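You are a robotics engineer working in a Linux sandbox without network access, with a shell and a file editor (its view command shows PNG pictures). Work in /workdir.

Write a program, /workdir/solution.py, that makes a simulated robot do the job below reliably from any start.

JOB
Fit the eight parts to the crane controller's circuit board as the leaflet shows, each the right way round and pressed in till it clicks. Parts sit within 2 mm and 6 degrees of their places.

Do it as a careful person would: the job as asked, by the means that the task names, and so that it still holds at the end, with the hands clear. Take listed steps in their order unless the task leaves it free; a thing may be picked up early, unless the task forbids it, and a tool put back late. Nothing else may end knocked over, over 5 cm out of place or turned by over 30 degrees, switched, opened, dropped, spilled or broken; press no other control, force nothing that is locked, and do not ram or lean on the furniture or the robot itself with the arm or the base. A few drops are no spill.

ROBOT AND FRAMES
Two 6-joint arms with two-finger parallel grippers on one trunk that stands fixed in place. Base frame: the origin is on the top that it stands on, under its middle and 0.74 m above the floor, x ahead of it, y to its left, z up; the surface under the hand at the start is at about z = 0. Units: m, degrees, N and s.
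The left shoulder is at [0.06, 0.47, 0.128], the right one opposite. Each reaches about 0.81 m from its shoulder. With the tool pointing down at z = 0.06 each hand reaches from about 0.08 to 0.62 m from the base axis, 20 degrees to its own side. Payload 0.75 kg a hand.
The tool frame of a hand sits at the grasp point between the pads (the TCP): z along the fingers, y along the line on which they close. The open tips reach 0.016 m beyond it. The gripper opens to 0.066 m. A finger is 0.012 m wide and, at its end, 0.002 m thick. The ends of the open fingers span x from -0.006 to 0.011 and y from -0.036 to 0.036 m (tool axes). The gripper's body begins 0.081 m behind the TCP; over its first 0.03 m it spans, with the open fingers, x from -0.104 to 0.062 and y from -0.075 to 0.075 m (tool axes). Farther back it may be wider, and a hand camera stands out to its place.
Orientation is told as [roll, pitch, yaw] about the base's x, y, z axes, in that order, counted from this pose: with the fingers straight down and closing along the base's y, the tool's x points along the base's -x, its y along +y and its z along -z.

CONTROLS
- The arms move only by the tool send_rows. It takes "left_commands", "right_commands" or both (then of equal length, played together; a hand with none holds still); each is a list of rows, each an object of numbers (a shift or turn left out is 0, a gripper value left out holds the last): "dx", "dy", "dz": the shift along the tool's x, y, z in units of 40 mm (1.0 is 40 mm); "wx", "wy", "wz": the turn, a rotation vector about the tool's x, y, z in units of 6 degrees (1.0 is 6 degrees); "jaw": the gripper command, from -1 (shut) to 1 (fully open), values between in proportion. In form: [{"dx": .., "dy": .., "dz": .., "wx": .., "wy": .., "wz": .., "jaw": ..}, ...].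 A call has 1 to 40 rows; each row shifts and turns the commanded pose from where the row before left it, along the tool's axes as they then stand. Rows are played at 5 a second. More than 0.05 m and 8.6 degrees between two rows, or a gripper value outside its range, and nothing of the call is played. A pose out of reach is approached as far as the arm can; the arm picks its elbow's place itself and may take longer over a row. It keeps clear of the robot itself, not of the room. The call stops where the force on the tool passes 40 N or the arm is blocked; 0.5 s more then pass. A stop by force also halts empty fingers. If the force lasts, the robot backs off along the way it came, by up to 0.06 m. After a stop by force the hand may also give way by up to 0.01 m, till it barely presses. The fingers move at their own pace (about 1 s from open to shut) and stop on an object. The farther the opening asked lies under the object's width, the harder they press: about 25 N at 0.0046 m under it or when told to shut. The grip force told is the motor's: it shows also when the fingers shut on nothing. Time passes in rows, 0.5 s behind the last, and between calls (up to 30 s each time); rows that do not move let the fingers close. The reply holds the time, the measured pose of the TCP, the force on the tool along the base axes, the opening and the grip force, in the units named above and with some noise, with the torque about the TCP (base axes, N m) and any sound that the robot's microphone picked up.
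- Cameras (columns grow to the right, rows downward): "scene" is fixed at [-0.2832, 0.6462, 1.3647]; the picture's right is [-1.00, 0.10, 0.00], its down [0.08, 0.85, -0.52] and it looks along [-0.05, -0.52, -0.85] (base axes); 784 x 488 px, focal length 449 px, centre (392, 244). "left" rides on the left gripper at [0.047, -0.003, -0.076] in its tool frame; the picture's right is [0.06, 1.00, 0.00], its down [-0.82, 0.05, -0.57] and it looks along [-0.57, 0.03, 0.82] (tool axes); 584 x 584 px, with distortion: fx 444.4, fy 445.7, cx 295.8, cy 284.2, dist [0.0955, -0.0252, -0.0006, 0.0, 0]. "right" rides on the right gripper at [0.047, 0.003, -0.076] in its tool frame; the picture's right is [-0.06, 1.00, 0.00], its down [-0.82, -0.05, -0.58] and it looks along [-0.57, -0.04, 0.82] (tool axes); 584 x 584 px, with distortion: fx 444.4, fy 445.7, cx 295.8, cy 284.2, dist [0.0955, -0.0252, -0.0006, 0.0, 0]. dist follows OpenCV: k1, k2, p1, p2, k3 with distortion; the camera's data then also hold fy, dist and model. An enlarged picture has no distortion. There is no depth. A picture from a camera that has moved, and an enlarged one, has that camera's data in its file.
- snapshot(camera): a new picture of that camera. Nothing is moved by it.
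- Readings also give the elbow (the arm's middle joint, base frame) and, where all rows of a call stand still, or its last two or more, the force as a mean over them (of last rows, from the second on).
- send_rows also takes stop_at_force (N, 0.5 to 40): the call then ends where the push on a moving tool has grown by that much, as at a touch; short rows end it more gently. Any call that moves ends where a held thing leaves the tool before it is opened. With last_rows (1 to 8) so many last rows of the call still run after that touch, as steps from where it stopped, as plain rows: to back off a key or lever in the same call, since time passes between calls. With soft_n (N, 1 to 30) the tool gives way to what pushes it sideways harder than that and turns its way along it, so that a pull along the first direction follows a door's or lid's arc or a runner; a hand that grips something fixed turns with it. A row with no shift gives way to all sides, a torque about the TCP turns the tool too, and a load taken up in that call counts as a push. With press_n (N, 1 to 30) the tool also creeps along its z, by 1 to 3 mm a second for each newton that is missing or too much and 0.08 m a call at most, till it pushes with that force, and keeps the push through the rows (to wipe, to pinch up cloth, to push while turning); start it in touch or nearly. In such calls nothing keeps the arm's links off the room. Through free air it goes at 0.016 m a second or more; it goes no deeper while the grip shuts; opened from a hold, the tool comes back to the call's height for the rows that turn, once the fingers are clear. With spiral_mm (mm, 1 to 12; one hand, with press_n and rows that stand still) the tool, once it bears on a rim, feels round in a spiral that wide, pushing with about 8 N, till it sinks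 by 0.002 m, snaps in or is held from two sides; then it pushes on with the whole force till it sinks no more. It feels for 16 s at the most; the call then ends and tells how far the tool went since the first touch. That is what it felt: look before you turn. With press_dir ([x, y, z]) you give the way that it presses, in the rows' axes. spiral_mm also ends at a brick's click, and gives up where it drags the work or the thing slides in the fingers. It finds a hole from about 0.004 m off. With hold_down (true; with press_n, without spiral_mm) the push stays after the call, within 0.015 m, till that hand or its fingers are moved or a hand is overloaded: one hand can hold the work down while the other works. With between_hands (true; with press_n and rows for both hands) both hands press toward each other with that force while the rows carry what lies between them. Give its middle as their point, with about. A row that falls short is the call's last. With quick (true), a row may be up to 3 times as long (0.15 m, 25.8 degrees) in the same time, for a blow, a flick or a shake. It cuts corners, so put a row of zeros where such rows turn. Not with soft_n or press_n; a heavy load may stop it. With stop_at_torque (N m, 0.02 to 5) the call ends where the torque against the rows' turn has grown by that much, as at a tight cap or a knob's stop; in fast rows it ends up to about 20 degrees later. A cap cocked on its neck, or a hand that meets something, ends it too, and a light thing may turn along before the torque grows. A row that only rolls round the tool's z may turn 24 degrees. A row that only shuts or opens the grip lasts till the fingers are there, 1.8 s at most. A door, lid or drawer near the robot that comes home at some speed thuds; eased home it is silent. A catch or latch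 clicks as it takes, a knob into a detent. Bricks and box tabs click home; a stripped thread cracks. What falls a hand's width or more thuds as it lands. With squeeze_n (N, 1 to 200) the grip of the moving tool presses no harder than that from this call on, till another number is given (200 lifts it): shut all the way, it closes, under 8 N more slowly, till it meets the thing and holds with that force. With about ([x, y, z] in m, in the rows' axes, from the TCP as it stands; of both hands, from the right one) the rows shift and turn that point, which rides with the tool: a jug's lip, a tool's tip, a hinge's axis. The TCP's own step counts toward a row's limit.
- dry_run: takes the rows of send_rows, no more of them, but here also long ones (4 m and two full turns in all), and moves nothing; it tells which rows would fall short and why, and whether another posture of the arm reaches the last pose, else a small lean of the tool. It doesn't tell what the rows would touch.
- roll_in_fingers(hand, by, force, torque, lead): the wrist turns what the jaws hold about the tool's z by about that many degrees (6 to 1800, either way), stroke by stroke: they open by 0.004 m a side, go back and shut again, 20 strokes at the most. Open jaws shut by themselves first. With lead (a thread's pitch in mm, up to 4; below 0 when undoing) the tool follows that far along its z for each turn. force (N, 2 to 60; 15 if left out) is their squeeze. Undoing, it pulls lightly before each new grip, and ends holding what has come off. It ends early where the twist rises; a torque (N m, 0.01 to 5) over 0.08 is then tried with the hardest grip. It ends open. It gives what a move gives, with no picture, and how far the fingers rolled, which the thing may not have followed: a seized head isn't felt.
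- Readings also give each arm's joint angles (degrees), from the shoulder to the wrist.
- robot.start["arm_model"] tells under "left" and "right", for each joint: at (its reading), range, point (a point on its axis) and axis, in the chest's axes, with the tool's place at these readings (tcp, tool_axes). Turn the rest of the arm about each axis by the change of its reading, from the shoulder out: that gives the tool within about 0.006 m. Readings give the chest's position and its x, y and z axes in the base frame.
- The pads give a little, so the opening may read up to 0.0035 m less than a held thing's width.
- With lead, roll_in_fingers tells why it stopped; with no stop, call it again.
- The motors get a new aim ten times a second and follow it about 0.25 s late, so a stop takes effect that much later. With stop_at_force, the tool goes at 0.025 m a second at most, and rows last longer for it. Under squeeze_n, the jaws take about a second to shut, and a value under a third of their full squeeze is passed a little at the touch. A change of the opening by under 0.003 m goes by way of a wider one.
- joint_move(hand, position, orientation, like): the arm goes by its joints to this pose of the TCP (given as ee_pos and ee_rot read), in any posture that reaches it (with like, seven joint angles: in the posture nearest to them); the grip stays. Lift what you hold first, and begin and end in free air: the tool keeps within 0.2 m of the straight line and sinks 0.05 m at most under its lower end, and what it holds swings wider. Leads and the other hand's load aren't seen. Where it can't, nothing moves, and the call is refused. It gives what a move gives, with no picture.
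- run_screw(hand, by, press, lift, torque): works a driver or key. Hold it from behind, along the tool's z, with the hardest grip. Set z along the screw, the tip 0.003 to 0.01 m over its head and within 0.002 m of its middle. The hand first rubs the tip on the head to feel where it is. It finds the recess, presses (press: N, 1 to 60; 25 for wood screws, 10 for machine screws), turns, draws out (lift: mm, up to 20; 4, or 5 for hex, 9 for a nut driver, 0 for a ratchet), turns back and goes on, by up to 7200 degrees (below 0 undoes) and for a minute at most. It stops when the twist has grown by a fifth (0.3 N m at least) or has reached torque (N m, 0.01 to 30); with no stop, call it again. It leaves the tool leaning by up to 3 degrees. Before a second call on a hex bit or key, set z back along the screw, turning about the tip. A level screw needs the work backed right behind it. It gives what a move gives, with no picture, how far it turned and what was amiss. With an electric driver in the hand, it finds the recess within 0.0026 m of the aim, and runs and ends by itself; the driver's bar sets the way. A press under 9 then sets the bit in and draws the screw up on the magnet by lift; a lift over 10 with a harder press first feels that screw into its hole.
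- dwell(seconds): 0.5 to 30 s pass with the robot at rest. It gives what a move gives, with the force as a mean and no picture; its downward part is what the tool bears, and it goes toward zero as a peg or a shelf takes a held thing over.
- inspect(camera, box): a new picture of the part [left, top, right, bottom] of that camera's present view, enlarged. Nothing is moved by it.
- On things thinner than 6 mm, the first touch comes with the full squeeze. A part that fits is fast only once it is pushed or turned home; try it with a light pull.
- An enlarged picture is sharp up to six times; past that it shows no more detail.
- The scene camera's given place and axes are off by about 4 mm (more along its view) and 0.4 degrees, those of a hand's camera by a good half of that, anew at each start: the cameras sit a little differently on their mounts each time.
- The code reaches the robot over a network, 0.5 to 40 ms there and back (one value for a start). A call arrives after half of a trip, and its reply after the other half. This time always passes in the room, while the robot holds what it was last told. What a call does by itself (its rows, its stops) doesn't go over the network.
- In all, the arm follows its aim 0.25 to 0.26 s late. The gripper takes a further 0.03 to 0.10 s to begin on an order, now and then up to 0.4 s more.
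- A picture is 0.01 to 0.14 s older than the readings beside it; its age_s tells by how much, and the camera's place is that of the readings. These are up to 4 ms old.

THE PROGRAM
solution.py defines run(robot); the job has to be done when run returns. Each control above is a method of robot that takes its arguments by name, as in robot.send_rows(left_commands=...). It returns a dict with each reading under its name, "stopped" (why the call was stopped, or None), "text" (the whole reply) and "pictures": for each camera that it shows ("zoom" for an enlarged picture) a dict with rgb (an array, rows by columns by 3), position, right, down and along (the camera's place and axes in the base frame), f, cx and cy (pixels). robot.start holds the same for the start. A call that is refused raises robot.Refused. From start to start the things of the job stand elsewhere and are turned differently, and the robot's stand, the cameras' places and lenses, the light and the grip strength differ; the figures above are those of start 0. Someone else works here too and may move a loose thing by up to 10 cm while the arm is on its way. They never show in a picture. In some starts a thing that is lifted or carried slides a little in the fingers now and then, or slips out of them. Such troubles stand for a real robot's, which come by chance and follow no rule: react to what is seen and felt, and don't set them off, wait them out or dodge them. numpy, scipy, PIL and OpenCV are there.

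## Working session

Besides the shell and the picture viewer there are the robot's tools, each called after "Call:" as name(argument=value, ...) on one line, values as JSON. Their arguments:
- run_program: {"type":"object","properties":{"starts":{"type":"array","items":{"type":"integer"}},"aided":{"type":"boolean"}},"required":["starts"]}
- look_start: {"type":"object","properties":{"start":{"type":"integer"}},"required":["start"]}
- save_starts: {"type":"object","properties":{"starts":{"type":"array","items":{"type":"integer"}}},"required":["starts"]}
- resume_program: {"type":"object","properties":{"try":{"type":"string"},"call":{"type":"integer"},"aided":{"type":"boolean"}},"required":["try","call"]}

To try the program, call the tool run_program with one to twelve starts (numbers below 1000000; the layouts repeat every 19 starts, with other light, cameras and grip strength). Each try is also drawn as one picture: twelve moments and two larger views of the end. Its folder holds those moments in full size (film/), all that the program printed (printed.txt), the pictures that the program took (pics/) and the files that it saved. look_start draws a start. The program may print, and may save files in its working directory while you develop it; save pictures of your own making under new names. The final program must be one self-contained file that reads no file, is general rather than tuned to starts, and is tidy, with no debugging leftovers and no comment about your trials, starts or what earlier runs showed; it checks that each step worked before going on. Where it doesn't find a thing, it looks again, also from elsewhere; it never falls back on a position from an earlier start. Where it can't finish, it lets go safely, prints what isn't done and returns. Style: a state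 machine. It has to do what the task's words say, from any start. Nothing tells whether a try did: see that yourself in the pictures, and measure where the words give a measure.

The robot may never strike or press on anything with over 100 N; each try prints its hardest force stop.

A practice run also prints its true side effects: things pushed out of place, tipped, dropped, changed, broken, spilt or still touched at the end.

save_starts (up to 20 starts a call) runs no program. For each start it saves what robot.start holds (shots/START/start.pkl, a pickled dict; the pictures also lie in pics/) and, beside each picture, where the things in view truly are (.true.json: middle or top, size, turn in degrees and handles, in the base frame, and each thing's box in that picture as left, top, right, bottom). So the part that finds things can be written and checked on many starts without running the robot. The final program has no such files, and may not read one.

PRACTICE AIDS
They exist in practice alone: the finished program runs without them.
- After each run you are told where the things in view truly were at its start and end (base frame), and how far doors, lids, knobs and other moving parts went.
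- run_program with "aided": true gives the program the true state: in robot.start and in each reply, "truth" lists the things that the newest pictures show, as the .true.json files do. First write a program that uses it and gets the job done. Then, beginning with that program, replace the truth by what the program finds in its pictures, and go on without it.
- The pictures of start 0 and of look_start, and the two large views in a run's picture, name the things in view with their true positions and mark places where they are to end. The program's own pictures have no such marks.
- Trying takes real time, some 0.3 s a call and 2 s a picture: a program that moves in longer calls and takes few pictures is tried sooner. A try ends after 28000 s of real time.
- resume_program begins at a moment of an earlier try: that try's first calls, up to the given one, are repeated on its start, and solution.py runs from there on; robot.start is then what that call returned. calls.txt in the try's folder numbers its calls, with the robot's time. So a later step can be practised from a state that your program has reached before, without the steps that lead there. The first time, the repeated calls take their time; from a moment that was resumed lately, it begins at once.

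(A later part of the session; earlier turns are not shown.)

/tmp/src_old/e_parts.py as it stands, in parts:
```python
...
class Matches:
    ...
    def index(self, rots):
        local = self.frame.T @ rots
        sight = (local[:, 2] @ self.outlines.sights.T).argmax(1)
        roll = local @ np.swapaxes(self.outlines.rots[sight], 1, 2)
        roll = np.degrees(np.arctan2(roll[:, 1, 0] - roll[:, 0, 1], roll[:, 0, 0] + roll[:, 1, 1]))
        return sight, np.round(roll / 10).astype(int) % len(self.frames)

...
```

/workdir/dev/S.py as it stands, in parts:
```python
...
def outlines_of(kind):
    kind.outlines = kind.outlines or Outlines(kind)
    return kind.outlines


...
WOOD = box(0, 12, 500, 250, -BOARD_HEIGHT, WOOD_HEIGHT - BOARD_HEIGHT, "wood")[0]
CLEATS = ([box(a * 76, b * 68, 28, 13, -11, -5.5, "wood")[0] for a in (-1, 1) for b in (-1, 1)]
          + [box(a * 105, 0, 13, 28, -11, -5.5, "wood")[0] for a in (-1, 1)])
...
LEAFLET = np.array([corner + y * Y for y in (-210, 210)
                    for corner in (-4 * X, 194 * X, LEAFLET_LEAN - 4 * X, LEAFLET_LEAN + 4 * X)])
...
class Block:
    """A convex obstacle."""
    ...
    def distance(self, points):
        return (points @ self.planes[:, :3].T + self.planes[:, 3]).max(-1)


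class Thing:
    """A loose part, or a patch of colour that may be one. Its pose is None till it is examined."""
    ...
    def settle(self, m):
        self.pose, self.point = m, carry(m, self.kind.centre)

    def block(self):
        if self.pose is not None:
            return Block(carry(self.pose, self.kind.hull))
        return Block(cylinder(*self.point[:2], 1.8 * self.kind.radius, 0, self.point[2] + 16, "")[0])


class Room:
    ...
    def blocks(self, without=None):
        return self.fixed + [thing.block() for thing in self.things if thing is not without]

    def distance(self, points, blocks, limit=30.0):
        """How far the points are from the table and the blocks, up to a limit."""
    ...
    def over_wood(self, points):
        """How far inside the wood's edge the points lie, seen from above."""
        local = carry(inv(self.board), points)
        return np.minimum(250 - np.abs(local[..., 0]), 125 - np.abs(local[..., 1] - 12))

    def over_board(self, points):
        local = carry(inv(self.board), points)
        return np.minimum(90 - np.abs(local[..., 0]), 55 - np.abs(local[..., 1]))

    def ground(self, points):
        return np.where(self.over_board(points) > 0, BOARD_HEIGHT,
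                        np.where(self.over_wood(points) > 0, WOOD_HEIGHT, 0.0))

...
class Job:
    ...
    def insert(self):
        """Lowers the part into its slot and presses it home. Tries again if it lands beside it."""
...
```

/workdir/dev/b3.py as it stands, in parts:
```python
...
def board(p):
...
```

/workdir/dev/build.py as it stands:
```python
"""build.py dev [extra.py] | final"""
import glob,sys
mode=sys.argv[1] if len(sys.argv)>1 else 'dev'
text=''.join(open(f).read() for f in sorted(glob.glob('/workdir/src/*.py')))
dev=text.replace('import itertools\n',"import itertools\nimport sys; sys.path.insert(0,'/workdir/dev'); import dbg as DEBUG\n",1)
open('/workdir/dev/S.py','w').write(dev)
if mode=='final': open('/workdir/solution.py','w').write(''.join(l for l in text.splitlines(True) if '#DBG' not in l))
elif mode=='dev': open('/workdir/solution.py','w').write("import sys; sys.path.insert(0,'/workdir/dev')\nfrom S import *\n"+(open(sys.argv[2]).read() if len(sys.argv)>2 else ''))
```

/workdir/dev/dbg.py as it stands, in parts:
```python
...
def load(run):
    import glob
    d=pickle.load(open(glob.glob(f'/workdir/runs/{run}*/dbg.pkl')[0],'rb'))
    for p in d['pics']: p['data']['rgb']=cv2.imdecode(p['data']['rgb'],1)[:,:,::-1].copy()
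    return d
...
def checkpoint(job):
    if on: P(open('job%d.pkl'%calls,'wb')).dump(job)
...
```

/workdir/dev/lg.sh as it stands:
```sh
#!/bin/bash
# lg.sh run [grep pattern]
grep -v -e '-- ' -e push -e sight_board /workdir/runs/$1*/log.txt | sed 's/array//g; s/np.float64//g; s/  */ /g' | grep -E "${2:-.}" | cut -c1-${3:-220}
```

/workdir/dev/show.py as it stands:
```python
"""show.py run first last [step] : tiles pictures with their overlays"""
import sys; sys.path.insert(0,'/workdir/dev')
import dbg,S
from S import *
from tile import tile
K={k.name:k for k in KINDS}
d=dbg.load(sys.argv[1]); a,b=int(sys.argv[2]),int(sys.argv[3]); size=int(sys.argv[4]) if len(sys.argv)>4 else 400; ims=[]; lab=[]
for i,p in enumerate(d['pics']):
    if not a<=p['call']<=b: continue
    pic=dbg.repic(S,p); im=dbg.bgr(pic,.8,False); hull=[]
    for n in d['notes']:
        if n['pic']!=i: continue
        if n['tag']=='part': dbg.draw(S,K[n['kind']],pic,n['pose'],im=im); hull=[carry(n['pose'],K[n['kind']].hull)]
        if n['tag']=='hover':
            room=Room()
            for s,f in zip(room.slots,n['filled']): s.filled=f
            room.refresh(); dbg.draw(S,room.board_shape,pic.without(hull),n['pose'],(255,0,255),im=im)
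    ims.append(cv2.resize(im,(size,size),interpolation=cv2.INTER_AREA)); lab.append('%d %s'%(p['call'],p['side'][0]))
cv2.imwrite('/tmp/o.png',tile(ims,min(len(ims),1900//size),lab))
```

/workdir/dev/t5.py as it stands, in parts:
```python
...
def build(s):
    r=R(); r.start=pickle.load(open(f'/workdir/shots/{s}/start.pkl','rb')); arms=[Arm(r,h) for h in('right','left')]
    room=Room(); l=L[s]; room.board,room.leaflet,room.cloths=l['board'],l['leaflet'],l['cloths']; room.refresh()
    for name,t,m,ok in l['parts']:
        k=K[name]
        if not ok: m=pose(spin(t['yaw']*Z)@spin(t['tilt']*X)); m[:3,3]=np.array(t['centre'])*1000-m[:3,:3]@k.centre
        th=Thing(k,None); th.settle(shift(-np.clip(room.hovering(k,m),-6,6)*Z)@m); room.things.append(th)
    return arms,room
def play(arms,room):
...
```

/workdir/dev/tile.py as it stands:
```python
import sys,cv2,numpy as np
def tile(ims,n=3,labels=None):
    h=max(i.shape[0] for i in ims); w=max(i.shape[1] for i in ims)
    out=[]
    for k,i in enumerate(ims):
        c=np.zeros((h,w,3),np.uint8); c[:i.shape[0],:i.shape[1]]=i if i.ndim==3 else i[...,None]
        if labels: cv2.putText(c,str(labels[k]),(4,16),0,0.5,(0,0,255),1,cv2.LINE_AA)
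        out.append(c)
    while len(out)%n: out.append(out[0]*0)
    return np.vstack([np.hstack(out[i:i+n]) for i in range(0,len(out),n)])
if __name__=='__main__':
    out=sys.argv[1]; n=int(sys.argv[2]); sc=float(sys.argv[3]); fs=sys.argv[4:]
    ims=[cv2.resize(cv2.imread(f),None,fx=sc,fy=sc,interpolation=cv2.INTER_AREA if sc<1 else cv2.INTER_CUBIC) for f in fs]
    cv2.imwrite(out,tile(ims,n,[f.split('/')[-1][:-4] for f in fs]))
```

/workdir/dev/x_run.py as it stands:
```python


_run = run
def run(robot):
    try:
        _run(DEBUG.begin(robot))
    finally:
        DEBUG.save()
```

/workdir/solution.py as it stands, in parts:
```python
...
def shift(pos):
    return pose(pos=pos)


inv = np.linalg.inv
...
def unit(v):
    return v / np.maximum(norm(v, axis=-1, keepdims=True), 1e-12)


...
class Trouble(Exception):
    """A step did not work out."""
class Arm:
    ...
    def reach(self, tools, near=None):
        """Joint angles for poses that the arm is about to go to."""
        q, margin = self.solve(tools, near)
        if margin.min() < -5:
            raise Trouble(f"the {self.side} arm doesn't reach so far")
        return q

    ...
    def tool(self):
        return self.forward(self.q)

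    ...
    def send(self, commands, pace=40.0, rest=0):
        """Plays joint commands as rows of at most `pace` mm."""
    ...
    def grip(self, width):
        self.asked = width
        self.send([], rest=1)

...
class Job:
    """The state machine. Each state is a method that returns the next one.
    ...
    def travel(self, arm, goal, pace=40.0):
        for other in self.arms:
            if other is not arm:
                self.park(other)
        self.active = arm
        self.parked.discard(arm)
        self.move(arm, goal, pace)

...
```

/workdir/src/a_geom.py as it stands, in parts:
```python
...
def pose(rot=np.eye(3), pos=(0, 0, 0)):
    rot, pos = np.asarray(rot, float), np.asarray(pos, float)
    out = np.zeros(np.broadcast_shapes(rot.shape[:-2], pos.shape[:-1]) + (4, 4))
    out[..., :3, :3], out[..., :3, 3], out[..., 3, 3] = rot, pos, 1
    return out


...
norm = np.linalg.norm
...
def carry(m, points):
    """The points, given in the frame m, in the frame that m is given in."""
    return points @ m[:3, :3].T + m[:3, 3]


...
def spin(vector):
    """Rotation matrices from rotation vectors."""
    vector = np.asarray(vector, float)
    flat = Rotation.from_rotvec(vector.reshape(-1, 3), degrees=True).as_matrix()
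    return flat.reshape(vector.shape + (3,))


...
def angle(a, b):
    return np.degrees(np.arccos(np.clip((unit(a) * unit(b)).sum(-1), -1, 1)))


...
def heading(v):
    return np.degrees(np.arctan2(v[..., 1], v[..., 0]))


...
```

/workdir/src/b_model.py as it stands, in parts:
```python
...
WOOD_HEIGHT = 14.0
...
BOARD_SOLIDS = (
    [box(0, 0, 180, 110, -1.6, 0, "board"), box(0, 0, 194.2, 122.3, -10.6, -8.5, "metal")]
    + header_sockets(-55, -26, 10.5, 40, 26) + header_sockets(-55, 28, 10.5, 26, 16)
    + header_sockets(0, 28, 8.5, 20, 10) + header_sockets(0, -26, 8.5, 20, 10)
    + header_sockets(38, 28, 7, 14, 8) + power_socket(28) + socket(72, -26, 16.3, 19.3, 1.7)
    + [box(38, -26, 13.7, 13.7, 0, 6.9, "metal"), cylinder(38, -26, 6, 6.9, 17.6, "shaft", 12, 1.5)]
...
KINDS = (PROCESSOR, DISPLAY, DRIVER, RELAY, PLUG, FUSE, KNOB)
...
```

View /tmp/o.png

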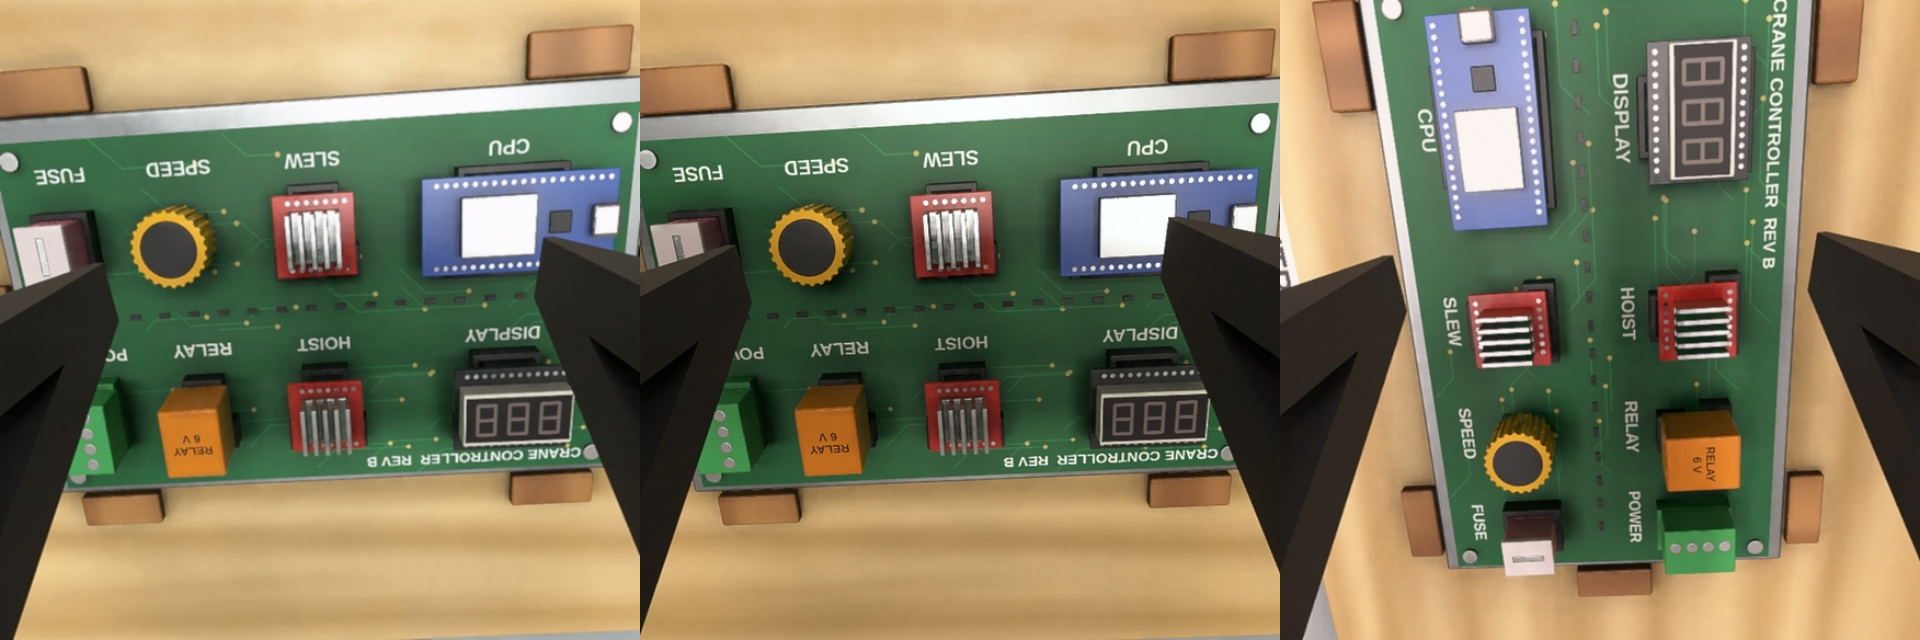

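```bash
cd /workdir; cp solution.py /tmp/solution_025.py; cat > dev/x_drop.py <<'E'

import random
_dropped, _line_up = set(), Job.line_up
CHANCE = 0.5
_rng = [None]
def line_up(self):
    plan, arm = self.plan, self.plan.arm
    if _rng[0] is None: _rng[0] = random.Random(int(abs(self.room.board[0, 3] * 1000)))
    rng = _rng[0]
    k = self.room.slots.index(self.slot)
    if k not in _dropped and not DEBUG.resume_from:
        _dropped.add(k)
        if rng.random() < CHANCE:
            hover = shift((self.slot.mouth + 40) * Z) @ plan.goal @ inv(self.held)
            away = (arm.tool[:3, 3] - hover[:3, 3]) * [1, 1, 0]
            hover = shift(unit(away) * rng.uniform(0, 70)) @ hover
            self.travel(arm, arm.reach(hover), 25.0)
            arm.grip(plan.width + 8); arm.send([], rest=2); arm.grip(0)
            DEBUG.say('INJECTED', self.slot.kind.name, arm.reply.get('heard'), arm.width)
            DEBUG.checkpoint(self)
            raise Trouble('injected')
    return _line_up(self)
Job.line_up = line_up
E
cat dev/x_run.py >> dev/x_drop.py; python dev/build.py dev dev/x_drop.py; rm -rf runs/025*/pics runs/01[6-9]*/job*.pkl
```

```text
(no output)
```

Call:
run_program(starts=[3,4,6,7], aided=true)

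```text
start 3: the program ran to its end; ended at 704 s after 454 calls; force stops 0; side effects: none; picture: runs/026_start3/film.png
truly, at the start (base frame, m): processor module middle [0.406, 0.067, 0.022], turned -21.0 degrees; display module middle [0.415, 0.234, 0.011], turned 117.0 degrees; motor driver middle [0.4, 0.018, 0.026], turned -177.0 degrees; motor driver middle [0.467, -0.122, 0.011], turned 67.0 degrees; relay middle [0.359, -0.221, 0.027], turned 156.0 degrees; terminal plug middle [0.253, -0.347, 0.011], turned -109.0 degrees; cartridge fuse middle [0.165, -0.218, 0.011], turned 87.0 degrees; speed knob middle [0.194, -0.334, 0.008], turned 61.0 degrees; controller circuit board middle [0.288, -0.035, 0.028], turned -90.0 degrees; circuit kit board middle [0.3, -0.035, 0.009], turned -90.0 degrees; circuit leaflet middle [0.576, -0.045, 0.133], turned -90.0 degrees; teal club t-shirt middle [0.404, -0.506, 0.035], its own corners (two of the hem, then the upper outer ends) [[0.431, -0.55, 0.001], [0.393, -0.51, 0.001], [0.429, -0.396, 0.001], [0.438, -0.477, 0.001]], the middle of its top edge [0.423, -0.483, 0.066], 16% lying open; teal club t-shirt middle [0.401, 0.381, 0.038], its own corners (two of the hem, then the upper outer ends) [[0.319, 0.394, 0.002], [0.411, 0.408, 0.002], [0.42, 0.281, 0.001], [0.345, 0.457, 0.002]], the middle of its top edge [0.491, 0.322, 0.001], 16% lying open
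truly, at the end (base frame, m): processor module middle [0.261, 0.02, 0.033], turned -90.0 degrees; display module middle [0.315, 0.02, 0.035], turned -90.0 degrees; motor driver middle [0.316, -0.035, 0.037], turned -89.0 degrees; motor driver middle [0.262, -0.035, 0.037], turned -90.0 degrees; relay middle [0.316, -0.074, 0.039], turned -90.0 degrees; terminal plug middle [0.316, -0.107, 0.036], turned -90.0 degrees; cartridge fuse middle [0.262, -0.107, 0.036], turned 91.0 degrees; speed knob middle [0.262, -0.073, 0.04], turned -17.0 degrees; teal club t-shirt middle [0.401, 0.381, 0.038], its own corners (two of the hem, then the upper outer ends) [[0.319, 0.394, 0.002], [0.411, 0.408, 0.002], [0.42, 0.281, 0.001], [0.345, 0.457, 0.002]], the middle of its top edge [0.491, 0.322, 0.001], 16% lying open; teal club t-shirt middle [0.404, -0.506, 0.035], its own corners (two of the hem, then the upper outer ends) [[0.431, -0.55, 0.001], [0.393, -0.51, 0.001], [0.429, -0.396, 0.001], [0.438, -0.477, 0.001]], the middle of its top edge [0.423, -0.483, 0.066], 16% lying open; folded club t-shirt middle [0.099, -0.708, 0.01], turned -91.0 degrees; controller circuit board middle [0.288, -0.035, 0.028], turned -90.0 degrees
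Setback: injected
Setback: injected
All eight parts are fitted.

start 4: the program ran to its end; ended at 955 s after 605 calls; force stops 0; side effects: none; picture: runs/026_start4/film.png
truly, at the start (base frame, m): processor module middle [0.327, 0.238, 0.008], turned -178.0 degrees; display module middle [0.091, 0.001, 0.024], turned 70.0 degrees; motor driver middle [0.296, 0.048, 0.026], turned 55.0 degrees; motor driver middle [0.082, -0.117, 0.026], turned -39.0 degrees; relay middle [0.097, -0.314, 0.014], turned -148.0 degrees; terminal plug middle [0.162, -0.28, 0.025], turned 178.0 degrees; circuit leaflet middle [0.474, -0.035, 0.133], turned -90.0 degrees; controller circuit board middle [0.188, -0.035, 0.028], turned -90.0 degrees; circuit kit board middle [0.2, -0.035, 0.009], turned -90.0 degrees; teal club t-shirt middle [0.304, -0.507, 0.035], its own corners (two of the hem, then the upper outer ends) [[0.33, -0.55, 0.001], [0.293, -0.51, 0.001], [0.329, -0.397, 0.001], [0.338, -0.477, 0.001]], the middle of its top edge [0.323, -0.483, 0.066], 16% lying open; teal club t-shirt middle [0.301, 0.381, 0.038], its own corners (two of the hem, then the upper outer ends) [[0.219, 0.394, 0.002], [0.311, 0.408, 0.002], [0.32, 0.281, 0.001], [0.245, 0.457, 0.002]], the middle of its top edge [0.391, 0.322, 0.001], 16% lying open
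truly, at the end (base frame, m): processor module middle [0.162, 0.02, 0.033], turned -90.0 degrees; display module middle [0.216, 0.02, 0.035], turned -90.0 degrees; motor driver middle [0.216, -0.036, 0.037], turned -90.0 degrees; motor driver middle [0.162, -0.036, 0.037], turned -91.0 degrees; relay middle [0.216, -0.074, 0.039], turned -90.0 degrees; terminal plug middle [0.216, -0.108, 0.036], turned -90.0 degrees; cartridge fuse middle [0.162, -0.108, 0.036], turned 90.0 degrees; speed knob middle [0.162, -0.074, 0.04], turned -68.0 degrees; teal club t-shirt middle [0.301, 0.381, 0.038], its own corners (two of the hem, then the upper outer ends) [[0.219, 0.394, 0.002], [0.311, 0.408, 0.002], [0.32, 0.281, 0.001], [0.245, 0.457, 0.002]], the middle of its top edge [0.391, 0.322, 0.001], 16% lying open; teal club t-shirt middle [0.304, -0.507, 0.035], its own corners (two of the hem, then the upper outer ends) [[0.33, -0.55, 0.001], [0.293, -0.51, 0.001], [0.329, -0.397, 0.001], [0.338, -0.477, 0.001]], the middle of its top edge [0.323, -0.483, 0.066], 16% lying open; controller circuit board middle [0.188, -0.036, 0.028], turned -90.0 degrees; folded club t-shirt middle [-0.01, -0.713, 0.031], turned -89.0 degrees; circuit kit board middle [0.2, -0.035, 0.009], turned -90.0 degrees; folded club t-shirt middle [-0.002, -0.708, 0.01], turned -91.0 degrees
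Setback: the display module is not gripped as meant
Setback: injected
Setback: injected
Setback: injected
All eight parts are fitted.

start 6: the program ran to its end; ended at 959 s after 643 calls; force stops 0; side effects: none; picture: runs/026_start6/film.png
truly, at the start (base frame, m): processor module middle [0.251, 0.184, 0.009], turned -47.0 degrees; display module middle [0.178, 0.091, 0.024], turned 31.0 degrees; motor driver middle [0.193, -0.084, 0.026], turned 26.0 degrees; motor driver middle [0.414, 0.105, 0.026], turned 33.0 degrees; terminal plug middle [0.263, -0.353, 0.011], turned -158.0 degrees; cartridge fuse middle [0.271, 0.037, 0.025], turned 75.0 degrees; speed knob middle [0.195, 0.032, 0.021], turned -173.0 degrees; controller circuit board middle [0.288, -0.085, 0.028], turned -90.0 degrees; circuit leaflet middle [0.552, -0.039, 0.133], turned -90.0 degrees; circuit kit board middle [0.3, -0.085, 0.009], turned -90.0 degrees; teal club t-shirt middle [0.401, 0.331, 0.038], its own corners (two of the hem, then the upper outer ends) [[0.319, 0.344, 0.002], [0.411, 0.358, 0.002], [0.42, 0.231, 0.001], [0.345, 0.407, 0.002]], the middle of its top edge [0.491, 0.272, 0.001], 16% lying open; teal club t-shirt middle [0.404, -0.556, 0.035], its own corners (two of the hem, then the upper outer ends) [[0.431, -0.6, 0.001], [0.393, -0.56, 0.001], [0.429, -0.446, 0.001], [0.438, -0.527, 0.001]], the middle of its top edge [0.423, -0.533, 0.066], 16% lying open
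truly, at the end (base frame, m): processor module middle [0.262, -0.03, 0.033], turned -90.0 degrees; display module middle [0.316, -0.03, 0.035], turned -90.0 degrees; motor driver middle [0.316, -0.085, 0.037], turned -90.0 degrees; motor driver middle [0.262, -0.085, 0.037], turned -90.0 degrees; relay middle [0.316, -0.124, 0.039], turned -90.0 degrees; terminal plug middle [0.316, -0.157, 0.036], turned -90.0 degrees; cartridge fuse middle [0.262, -0.157, 0.036], turned 90.0 degrees; speed knob middle [0.262, -0.123, 0.04], turned 70.0 degrees; teal club t-shirt middle [0.401, 0.331, 0.038], its own corners (two of the hem, then the upper outer ends) [[0.319, 0.344, 0.002], [0.411, 0.358, 0.002], [0.42, 0.231, 0.001], [0.345, 0.407, 0.002]], the middle of its top edge [0.491, 0.272, 0.001], 16% lying open; teal club t-shirt middle [0.404, -0.556, 0.035], its own corners (two of the hem, then the upper outer ends) [[0.431, -0.6, 0.001], [0.393, -0.56, 0.001], [0.429, -0.446, 0.001], [0.438, -0.527, 0.001]], the middle of its top edge [0.423, -0.533, 0.066], 16% lying open; controller circuit board middle [0.288, -0.085, 0.028], turned -90.0 degrees; circuit kit board middle [0.3, -0.085, 0.009], turned -90.0 degrees; folded club t-shirt middle [0.09, -0.763, 0.031], turned -89.0 degrees; folded club t-shirt middle [0.099, -0.758, 0.01], turned -91.0 degrees
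truly, parts that move: brown carton back bottom flap turns from 90 (shut) to 0 (open) degrees: 0 at the start, 0 to 0 on the way, 0 at the end; brown carton back wall turns from 90 (shut) to 0 (open) degrees: 178 at the start, 178 to 178 on the way, 178 at the end
Setback: injected
Setback: injected
Setback: injected
Setback: injected
All eight parts are fitted.

start 7: the program ran to its end; ended at 1019 s after 657 calls; force stops 0; side effects: none; picture: runs/026_start7/film.png
truly, at the start (base frame, m): processor module middle [0.143, 0.05, 0.022], turned -21.0 degrees; display module middle [0.192, 0.227, 0.01], turned -37.0 degrees; motor driver middle [0.353, 0.198, 0.011], turned -154.0 degrees; motor driver middle [0.359, 0.017, 0.011], turned 146.0 degrees; terminal plug middle [0.086, -0.085, 0.025], turned 60.0 degrees; cartridge fuse middle [0.15, -0.212, 0.025], turned 95.0 degrees; controller circuit board middle [0.188, -0.085, 0.028], turned -90.0 degrees; circuit kit board middle [0.2, -0.085, 0.009], turned -90.0 degrees; circuit leaflet middle [0.478, -0.111, 0.133], turned -90.0 degrees; teal club t-shirt middle [0.304, -0.556, 0.035], its own corners (two of the hem, then the upper outer ends) [[0.331, -0.6, 0.001], [0.293, -0.56, 0.001], [0.329, -0.446, 0.001], [0.338, -0.527, 0.001]], the middle of its top edge [0.323, -0.533, 0.066], 16% lying open; teal club t-shirt middle [0.301, 0.331, 0.038], its own corners (two of the hem, then the upper outer ends) [[0.219, 0.344, 0.002], [0.311, 0.358, 0.002], [0.32, 0.231, 0.001], [0.245, 0.407, 0.002]], the middle of its top edge [0.391, 0.272, 0.001], 16% lying open
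truly, at the end (base frame, m): processor module middle [0.162, -0.031, 0.033], turned -90.0 degrees; display module middle [0.216, -0.03, 0.035], turned -90.0 degrees; motor driver middle [0.162, -0.086, 0.037], turned -89.0 degrees; motor driver middle [0.216, -0.085, 0.037], turned -89.0 degrees; relay middle [0.216, -0.124, 0.039], turned -89.0 degrees; terminal plug middle [0.216, -0.157, 0.036], turned -90.0 degrees; cartridge fuse middle [0.162, -0.158, 0.036], turned 90.0 degrees; speed knob middle [0.162, -0.124, 0.04], turned -31.0 degrees; teal club t-shirt middle [0.301, 0.331, 0.038], its own corners (two of the hem, then the upper outer ends) [[0.219, 0.344, 0.002], [0.311, 0.358, 0.002], [0.32, 0.231, 0.001], [0.245, 0.407, 0.002]], the middle of its top edge [0.391, 0.272, 0.001], 16% lying open; teal club t-shirt middle [0.304, -0.556, 0.035], its own corners (two of the hem, then the upper outer ends) [[0.331, -0.6, 0.001], [0.293, -0.56, 0.001], [0.329, -0.446, 0.001], [0.338, -0.527, 0.001]], the middle of its top edge [0.323, -0.533, 0.066], 16% lying open; controller circuit board middle [0.188, -0.085, 0.028], turned -90.0 degrees; circuit kit board middle [0.2, -0.085, 0.009], turned -90.0 degrees; circuit leaflet middle [0.478, -0.111, 0.133], turned -90.0 degrees
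truly, parts that move: brown carton back bottom flap turns from 90 (shut) to 0 (open) degrees: 0 at the start, 0 to 0 on the way, 0 at the end
Setback: injected
Setback: injected
Setback: injected
Setback: injected
All eight parts are fitted.
```

```bash
cd /workdir; cat > dev/inj.sh <<'E'
#!/bin/bash
# inj.sh RUN : what followed each injected drop or trouble
for r in /workdir/runs/$1*; do echo "== $r"; grep -E "INJECTED|TROUBLE|seen|plan|checked" $r/log.txt | sed 's/array//g; s/np.float64//g; s/  */ /g' | awk '/INJECTED|TROUBLE/{on=1} on&&!/TROUBLE injected/{print} /checked/{on=0}' | grep -v checked | cut -c1-${2:-170}; done
E
chmod +x dev/inj.sh; dev/inj.sh 026
```

```text
== /workdir/runs/026_start3
[243 412s] INJECTED motor driver None 0.00
[254 428s] seen [('motor ', 386, 70, 0.77)] (([259., -50., 39.]), -12, 62, 'low 25.1') TRUE ('motor ', ([255., -51., 39.]), -13.0, 62)
[254 428s] plan motor driver right down at [ 269. -209. 14.] rest 0 width 22 37 slant 26 54 roll 1
[276 466s] seen [('motor ', 396, 77, 0.74)] (([ 265., -206., 25.]), 118, 0, 'low 12.9') TRUE ('motor ', ([ 260., -207., 26.]), 118.0, 0)
[276 466s] plan motor driver right fits width 14 29 slant 0 0 
[316 518s] INJECTED relay None 0.00
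[327 533s] seen [('relay', 292, 83, 0.86)] (([ 279., -192., 23.]), -70, 90, 'low 12.4') TRUE ('relay', ([ 275., -193., 24.]), -70.0, 90)
[327 533s] plan relay right down at [ 225. -188. 14.] rest 0 width 17 32 slant 30 60 roll 0
[346 562s] seen [('relay', 274, 28, 0.87)] (([ 228., -190., 26.]), -90, 0, 'low 12.5') TRUE ('relay', ([ 223., -191., 27.]), -91.0, 0)
[346 562s] plan relay right fits width 17 32 slant 0 0 
== /workdir/runs/026_start4
[163 311s] TROUBLE the display module is not gripped as meant 
[174 332s] seen [('displa', 545, 37, 0.77)] (([130., 117., 23.]), 30, 0, 'low 12.9') TRUE ('displa', ([124., 119., 24.]), 30.0, 0)
[174 332s] plan display module left fits width 31 46 slant 0 0 
[185 353s] INJECTED display module None 0.20
[196 372s] seen [('displa', 429, 148, 0.76)] (([125., 121., 24.]), -43, 124, 'low 12.2') TRUE ('displa', ([119., 123., 26.]), -43.0, 124)
[196 372s] plan display module left down at [153. 140. 19.] rest 0 width 34 49 slant 56 42 roll 25
[222 412s] seen [('displa', 587, 17, 0.8)] (([152., 140., 23.]), 90, 0, 'low 12.6') TRUE ('displa', ([146., 141., 24.]), 90.0, 0)
[224 417s] seen [('displa', 509, 33, 0.77)] (([152., 140., 23.]), 90, 0, 'low 12.8') TRUE ('displa', ([146., 141., 24.]), 90.0, 0)
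[224 417s] plan display module left fits width 31 46 slant 0 0 
[284 498s] INJECTED motor driver None 0.00
[295 512s] seen [('motor ', 302, 160, 0.81)] (([147., -49., 35.]), 85, 109, 'low 24.6') TRUE ('motor ', ([141., -48., 36.]), 84.0, 109)
[295 512s] plan motor driver left fits width 22 37 slant 0 0 
[454 739s] INJECTED terminal plug None 0.10
[465 755s] seen [('termin', 262, 92, 0.65)] (([ 272., -139., 24.]), -65, 180, 'low 12.3') TRUE ('termin', ([ 265., -138., 25.]), -65.0, 180)
[465 755s] plan terminal plug right down at [ 271. -205. 22.] rest 90 width 22 37 slant 53 36 roll 1
[490 796s] seen [('termin', 302, 168, 0.71)] (([ 281., -211., 21.]), -166, 90, 'low 12.9') TRUE ('termin', ([ 275., -211., 22.]), 149.0, 90)
[490 796s] plan terminal plug right down at [ 282. -212. 14.] rest 0 width 22 37 slant 37 54 roll 1
[507 827s] seen [('termin', 378, 232, 0.82)] (([ 282., -213., 23.]), 178, 0, 'low 12.1') TRUE ('termin', ([ 275., -213., 25.]), 178.0, 0)
[507 827s] plan terminal plug right fits width 16 31 slant 0 0 
== /workdir/runs/026_start6
[93 169s] INJECTED processor module None 0.00
[121 212s] seen [('proces', 457, 205, 0.72)] (([211., 35., 21.]), -106, 180, 'low 13.3') TRUE ('proces', ([213., 36., 22.]), -106.0, 180)
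[121 212s] plan processor module left down at [230. 113. 28.] rest 90 width 52 66.00 slant 22 60 roll 7
[148 262s] seen [('proces', 490, 164, 0.82)] (([237., 116., 26.]), -90, 90, 'low 13.0') TRUE ('proces', ([240., 116., 27.]), -91.0, 90)
[148 262s] plan processor module left down at [327. 91. 14.] rest 0 width 52 66.00 slant 37 54 roll 1
[170 298s] seen [('proces', 504, 330, 0.78)] (([326., 89., 22.]), -60, 0, 'low 14.0') TRUE ('proces', ([328., 88., 22.]), -60.0, 0)
[170 298s] plan processor module left fits width 26 41 slant 0 0 
[209 348s] INJECTED display module None 0.00
[221 367s] seen [('displa', 408, 121, 0.74)] (([322., 28., 23.]), 154, 180, 'low 13.2') TRUE ('displa', ([324., 28., 24.]), 153.0, 180)
[221 367s] plan display module left down at [295. 113. 32.] rest 123 width 34 49 slant 30 24 roll 2
[241 400s] seen [('displa', 380, 101, 0.72)] (([303., 113., 25.]), 88, 124, 'low 12.8') TRUE ('displa', ([306., 113., 26.]), 88.0, 124)
[241 400s] plan display module left down at [298. 113. 21.] rest 0 width 34 49 slant 34 54 roll 35
[263 434s] seen [('displa', 616, 40, 0.83)] (([295., 112., 23.]), 90, 0, 'low 13.1') TRUE ('displa', ([297., 112., 24.]), 90.0, 0)
[263 434s] plan display module left fits width 26 41 slant 0 0 
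[385 606s] INJECTED motor driver None 0.10
[396 624s] seen [('motor ', 315, 130, 0.72)] (([253., -67., 36.]), 116, 91, 'low 24.9') TRUE ('motor ', ([254., -68., 36.]), 90.0, 91)
[396 624s] plan motor driver right down at [118. -85. 14.] rest 108 width 22 37 slant 1 18 roll 0
[423 661s] seen [('motor ', 354, 134, 0.87)] (([132., -88., 10.]), 0, 109, 'low -0.9') TRUE ('motor ', ([134., -87., 11.]), 0.0, 109)
[423 661s] plan motor driver right down at [ 127. -132. 3.] rest 0 width 22 37 slant 34 54 roll 20
[440 690s] seen [('motor ', 413, 46, 0.74)] (([ 126., -132., 12.]), -152, 0, 'low -0.4') TRUE ('motor ', ([ 127., -130., 12.]), -153.0, 0)
[440 690s] plan motor driver right fits width 22 37 slant 0 0 
[599 890s] INJECTED speed knob None 0.00
[610 909s] seen [('speed ', 229, 118, 0.76)] (([ 244., -110., 36.]), -27, 25, 'low 25.2') TRUE ('speed ', ([ 245., -109., 36.]), -114.0, 25)
[610 909s] plan speed knob right fits width 20 35 slant 25 0 
== /workdir/runs/026_start7
[95 202s] INJECTED processor module None 0.00
[107 226s] seen [('proces', 519, 354, 0.72)] (([141., 36., 21.]), -74, 0, 'low 13.0') TRUE ('proces', ([142., 38., 22.]), -74.0, 0)
[107 226s] plan processor module right fits width 26 41 slant 0 0 
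[291 502s] INJECTED motor driver None 0.10
[302 516s] seen [('motor ', 408, 159, 0.9)] (([185., 23., 28.]), -13, 109, 'low 17.9') TRUE ('motor ', ([185., 23., 29.]), -13.0, 109)
[302 516s] plan motor driver right down at [ 240. -268. 29.] rest 108 width 22 30 slant 4 6 roll 2
[322 545s] seen [('motor ', 413, 119, 0.8)] (([ 226., -261., 22.]), -31, 109, 'low 11.8') TRUE ('motor ', ([ 228., -260., 24.]), -31.0, 109)
[322 545s] plan motor driver right down at [ 226. -262. 16.] rest 0 width 22 37 slant 42 54 roll 13
[338 571s] seen [('motor ', 432, 74, 0.76)] (([ 225., -263., 24.]), 1, 0, 'low 12.1') TRUE ('motor ', ([ 227., -262., 26.]), 1.0, 0)
[338 571s] plan motor driver right fits width 14 29 slant 0 0 
[390 650s] INJECTED motor driver None 0.00
[401 668s] seen [('motor ', 376, 37, 0.69)] (([170., -95., 37.]), -93, 0, 'low 24.7') TRUE ('motor ', ([170., -94., 37.]), -93.0, 0)
[401 668s] plan motor driver right fits width 14 29 slant 0 0 
[553 876s] INJECTED cartridge fuse None 0.10
[564 894s] seen [('cartri', 186, 102, 0.76)] (([ 90., -199., 19.]), -82, 88, 'low 12.8') TRUE ('cartri', ([ 91., -199., 20.]), -79.0, 89)
[564 894s] plan cartridge fuse right down at [ 151. -256. 20.] rest 88 width 15 30 slant 2 0 roll 1
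[583 920s] seen [('cartri', 193, 95, 0.75)] (([ 142., -262., 19.]), 29, 89, 'low 12.5') TRUE ('cartri', ([ 144., -261., 20.]), 30.0, 89)
[583 920s] plan cartridge fuse right down at [ 163. -262. 14.] rest 0 width 15 30 slant 44 42 roll 2
[601 949s] seen [('cartri', 293, 204, 0.91)] (([ 166., -264., 24.]), 0, 0, 'low 12.8') TRUE ('cartri', ([ 168., -263., 25.]), 0.0, 0)
[601 949s] plan cartridge fuse right fits width 12 27 slant 0 0 
```

```bash
cd /workdir; dev/lg.sh 026_start4 | awk -F'[][ ]' '$2>=140 && $2<=176' | cut -c1-180; sed -n '158,165p' runs/026_start4/calls.txt | cut -c1-260; python dev/show.py 026_start4 150 166 450
```

```text
[145 284s] board 0.52 1295 [-0.01 0.01 0.06 -0.08 -0.18 -0.2 ]
[145 284s] checked proce 0.77 [-0.26 -0.26 0.29 0.08 0.44 0.23] True ('proces', ([162., 20., 33.]), -90.0, 0)
[145 284s] plan display module right down at [126. 117. 14.] rest 0 width 31 46 slant 20 18 roll 1
[148 293s] relocated 0.73 304.56 [ 0.73 -0.11 -0.15 0.04 -0.94 0.09]
[152 298s] reach [-1.35 0.99 -1.42] [0.6 1.3 3.4]
[156 303s] reach [-2.84 -0.75 -1.11] [1.2 1.1 3.3]
[160 308s] reach [-1.35 0.51 1.97] [1.4 2.2 2.8]
[161 310s] gripped 33.00 31
[163 311s] TROUBLE the display module is not gripped as meant 
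[166 316s] down [ 0.44 -0.67 0.24 3.85 1.11 4.45] [-0.5 3.4 7.4]
[174 332s] seen [('displa', 545, 37, 0.77)] (([130., 117., 23.]), 30, 0, 'low 12.9') TRUE ('displa', ([124., 119., 24.]), 30.0, 0)
[174 332s] plan display module left fits width 31 46 slant 0 0 
[176 336s] relocated 0.87 618.71 [-0.09 0.14 0.02 0.11 0.24 -1.25]
158 305.6 s send_rows
159 306.9 s send_rows
160 308.4 s send_rows
161 309.5 s send_rows
162 311.1 s send_rows
163 311.1 s inspect
164 312.3 s send_rows
165 314.6 s send_rows
```

View /tmp/o.png

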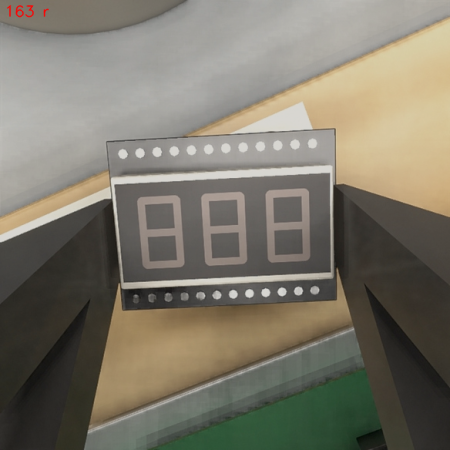

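```bash
cd /workdir; cat > /tmp/q3.py <<'E'
import sys; sys.path.insert(0,'/workdir/dev')
from t5 import *
import matplotlib
E
python /tmp/q3.py 2>&1 | tail -1; cat > /tmp/q3.py <<'E'
import sys; sys.path.insert(0,'/workdir/dev')
from t5 import *
im=np.full((900,1300,3),255,np.uint8); col=dict(p=(255,0,0),d=(0,0,0),m=(0,0,255),r=(0,140,255),t=(0,160,0),c=(180,100,255),s=(0,220,220))
def px(p): return (int(650+p[0]*1.6),int(450-p[1]*1.6))
D=[]
for s in range(19):
    arms,room=build(s); B=inv(room.board)
    pts=np.array([t.point for t in room.things])
    for t in room.things:
        p=carry(B,t.point); cv2.circle(im,px(p),7,col[t.kind.name[0]],-1 if angle(t.pose[:3,2],Z)<45 else 2)
        gap=min(o.block().distance(carry(t.pose,t.kind.hull)).min() for o in room.things if o is not t)
        D.append((gap,min(norm((t.point-a.pivots[1])[:2]) for a in arms),min(Block(c).distance(t.point) for c in room.cloths) if room.cloths else 999,Block(carry(room.leaflet,LEAFLET)).distance(t.point),-room.over_board(t.point),t.point[0]))
    print(s,room.board[:2,3].round(),round(heading(room.board[:3,0])),end=' | ')
for c in [WOOD,BOARD_SOLIDS[0][0]]+CLEATS: cv2.rectangle(im,px(c.min(0)),px(c.max(0)),(99,99,99),1)
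cv2.imwrite('/tmp/o.png',im); print(); print(np.percentile(D,[0,5,25,50,95,100],axis=0))
E
python /tmp/q3.py
```

```text
ModuleNotFoundError: No module named 'matplotlib'
0 [296. -32.] -90 | 1 [186. -37.] -90 | 2 [237. -83.] -89 | 3 [292. -34.] -90 | 4 [194. -36.] -90 | 5 [193. -31.] -90 | 6 [287. -84.] -90 | 7 [186. -86.] -90 | 8 [185. -34.] -90 | 9 [294. -32.] -89 | 10 [188. -34.] -90 | 11 [188. -32.] -89 | 12 [185. -86.] -90 | 13 [289. -37.] -90 | 14 [281. -34.] -90 | 15 [189. -85.] -90 | 16 [235. -34.] -90 | 17 [290. -36.] -90 | 18 [284. -37.] -91 | 
[[ 12.08 126.26  24.85  10.59  31.65  28.  ]
 [ 22.32 197.39  64.06  27.6   36.71  80.16]
 [ 40.99 300.98 147.76  77.96  55.04 151.28]
 [ 73.37 369.92 222.67 160.97  94.44 246.9 ]
 [151.88 553.96 338.68 281.89 201.36 421.52]
 [201.15 581.1  376.   297.71 224.5  472.13]]
```

View /tmp/o.png

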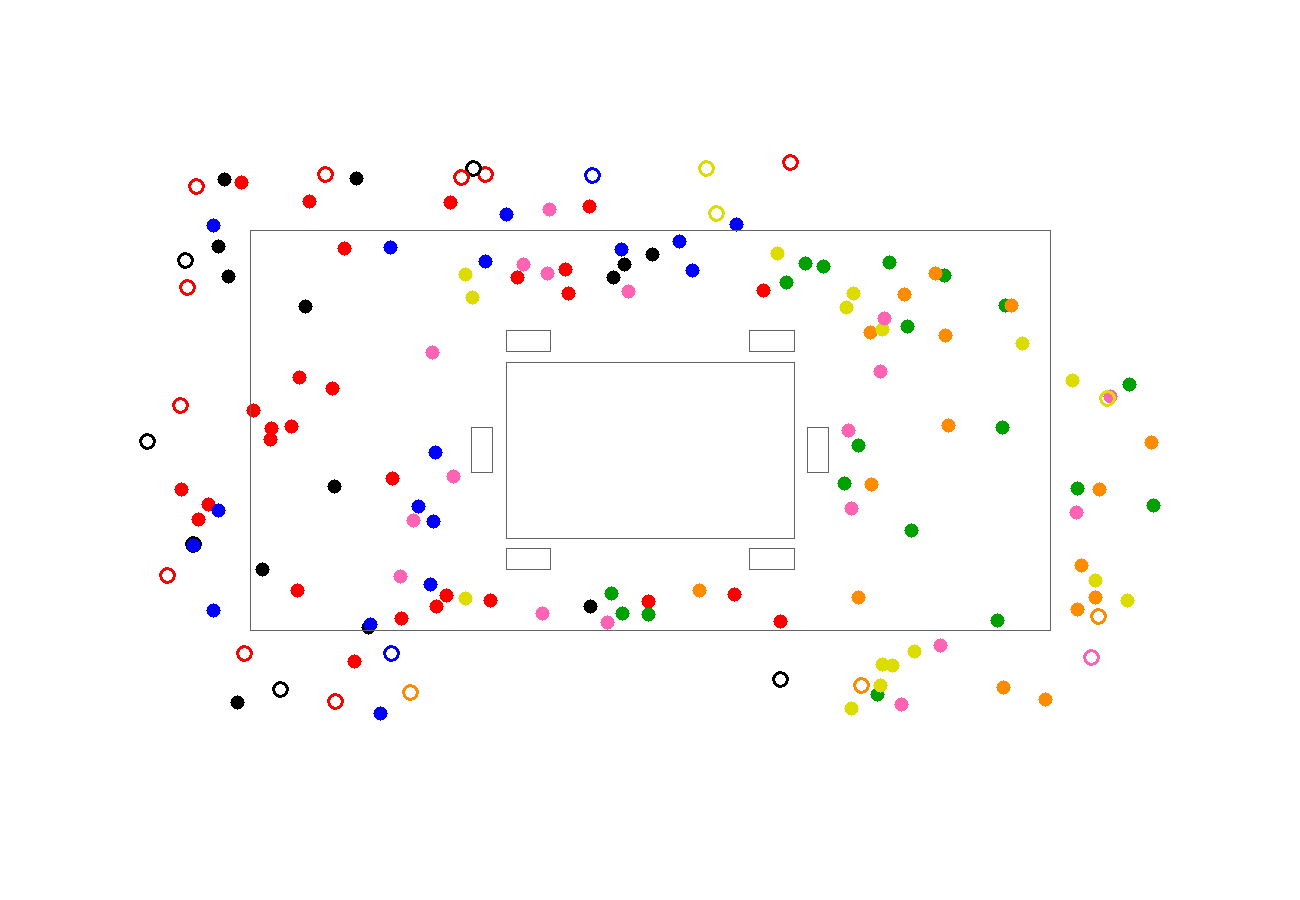

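```bash
cd /workdir; cat > dev/t6.py <<'E'
"""planner over random layouts: t6.py first last"""
import sys; sys.path.insert(0,'/workdir/dev')
from t5 import *
if not os.path.exists('/tmp/rests.pkl'): pickle.dump({k.name:outlines_of(k).rests for k in KINDS},open('/tmp/rests.pkl','wb'))
RESTS=pickle.load(open('/tmp/rests.pkl','rb'))
def random_layout(seed):
    rng=np.random.default_rng(seed); arms,room=build(int(rng.integers(19))); room.things=[]
    for slot in room.slots:
        k=slot.kind
        while True:
            p=np.array([rng.uniform(-310,310),rng.uniform(-165,180),0])
            if abs(p[0])<125 and abs(p[1])<85: continue
            p=carry(room.board,p); w=room.over_wood(p)
            rot=spin(rng.uniform(0,360)*Z)@(RESTS[k.name][rng.integers(len(RESTS[k.name]))] if -50<w<0 and rng.random()<.45 else np.eye(3))
            m=pose(rot,p*[1,1,0]-rot@k.centre); m[2,3]+=room.ground(p)-carry(m,k.hull)[:,2].min()
            pts=carry(m,np.vstack([k.hull,k.points[::5]]))
            if w<0 and room.over_wood(pts).max()>-.5: continue
            if 0<=w<6: continue
            others=[b for b in room.blocks() if b.high[2]>WOOD_HEIGHT+1]
            if min(b.distance(pts).min() for b in others)<3 or any(t.block().distance(pts).min()<10 for t in room.things): continue
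            if min(norm((p-a.pivots[1])[:2]) for a in arms)<125: continue
            break
        th=Thing(k,None); th.settle(m); room.things.append(th)
    return arms,room
if __name__=='__main__':
    for s in range(int(sys.argv[1]),int(sys.argv[2])):
        arms,room=random_layout(s); where={t.kind.name[:3]:carry(inv(room.board),t.point).round()[:2] for t in room.things}; t0=time.time()
        out=play(arms,room); bad=[o for o in out if 'NONE' in o or o[-1] not in 'LR']
        print(s,len(out),bad,[where[b[:3]] for b in bad],'%.0fs'%(time.time()-t0),flush=True)
E
python dev/build.py lib; timeout 100 python dev/t6.py 0 1; (timeout 450 python dev/t6.py 1 60 > /tmp/t0.txt 2>&1 & timeout 450 python dev/t6.py 100 160 > /tmp/t1.txt 2>&1; wait); cat /tmp/t0.txt /tmp/t1.txt | wc -l; cat /tmp/t0.txt /tmp/t1.txt | grep -v '\[\] \[\]'
```

```text
0 3 [] [] 2s
49
1 3 ['mot0:NONE'] [array([-106.,  107.])] 3s
8 4 ['mot108:NONE'] [array([-151., -101.])] 5s
12 3 ['dis39:NONE', 'ter0:NONE'] [array([  26., -128.]), array([-57., -89.])] 8s
16 4 ['ter0:[12s]NONE'] [array([-263.,   87.])] 16s
17 2 ['ter0:[21s]NONE'] [array([-306., -103.])] 22s
18 2 ['rel0:[18s]NONE'] [array([-278., -157.])] 19s
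19 4 ['ter0:[18s]NONE'] [array([-287.,   12.])] 21s
20 3 ['ter0:[22s]NONE'] [array([-149.,   48.])] 24s
21 3 ['ter0:NONE'] [array([-43., -99.])] 10s
23 4 ['car0:[24s]NONE', 'spe0:[30s]NONE'] [array([-211.,    7.]), array([-232.,  170.])] 58s
25 3 ['ter0:[28s]NONE'] [array([-262.,  155.])] 32s
26 3 ['ter0:[31s]NONE'] [array([-161.,   47.])] 40s
100 4 ['ter0:[26s]NONE'] [array([-169.,  165.])] 29s
101 4 ['ter180:l89(37>53~1)l89(0>0~0)l89(0>0~0)l89(0>0~0)l89(0>0~0)'] [array([-288.,   57.])] 17s
102 2 ['ter0:[18s]NONE'] [array([-129.,  116.])] 19s
103 4 ['ter89:l89(0>0~0)l89(0>0~0)l89(0>0~0)l89(0>0~0)l89(0>0~0)'] [array([-296., -162.])] 13s
104 1 ['ter0:[19s]NONE'] [array([-145.,   76.])] 20s
105 3 ['ter0:[20s]NONE'] [array([-174.,   85.])] 25s
106 4 ['ter0:[20s]NONE', 'car0:[20s]NONE'] [array([-143.,   21.]), array([-297.,  -37.])] 42s
109 2 ['rel0:[22s]NONE'] [array([-242.,   61.])] 24s
111 4 ['car0:[25s]NONE'] [array([-199.,   99.])] 30s
112 4 ['ter0:[23s]NONE'] [array([-288.,    2.])] 33s
115 3 ['ter0:[27s]NONE'] [array([-212.,   75.])] 30s
116 2 ['ter0:[31s]NONE'] [array([-155.,   62.])] 38s
119 5 ['rel89:NONE'] [array([  19., -135.])] 7s
```

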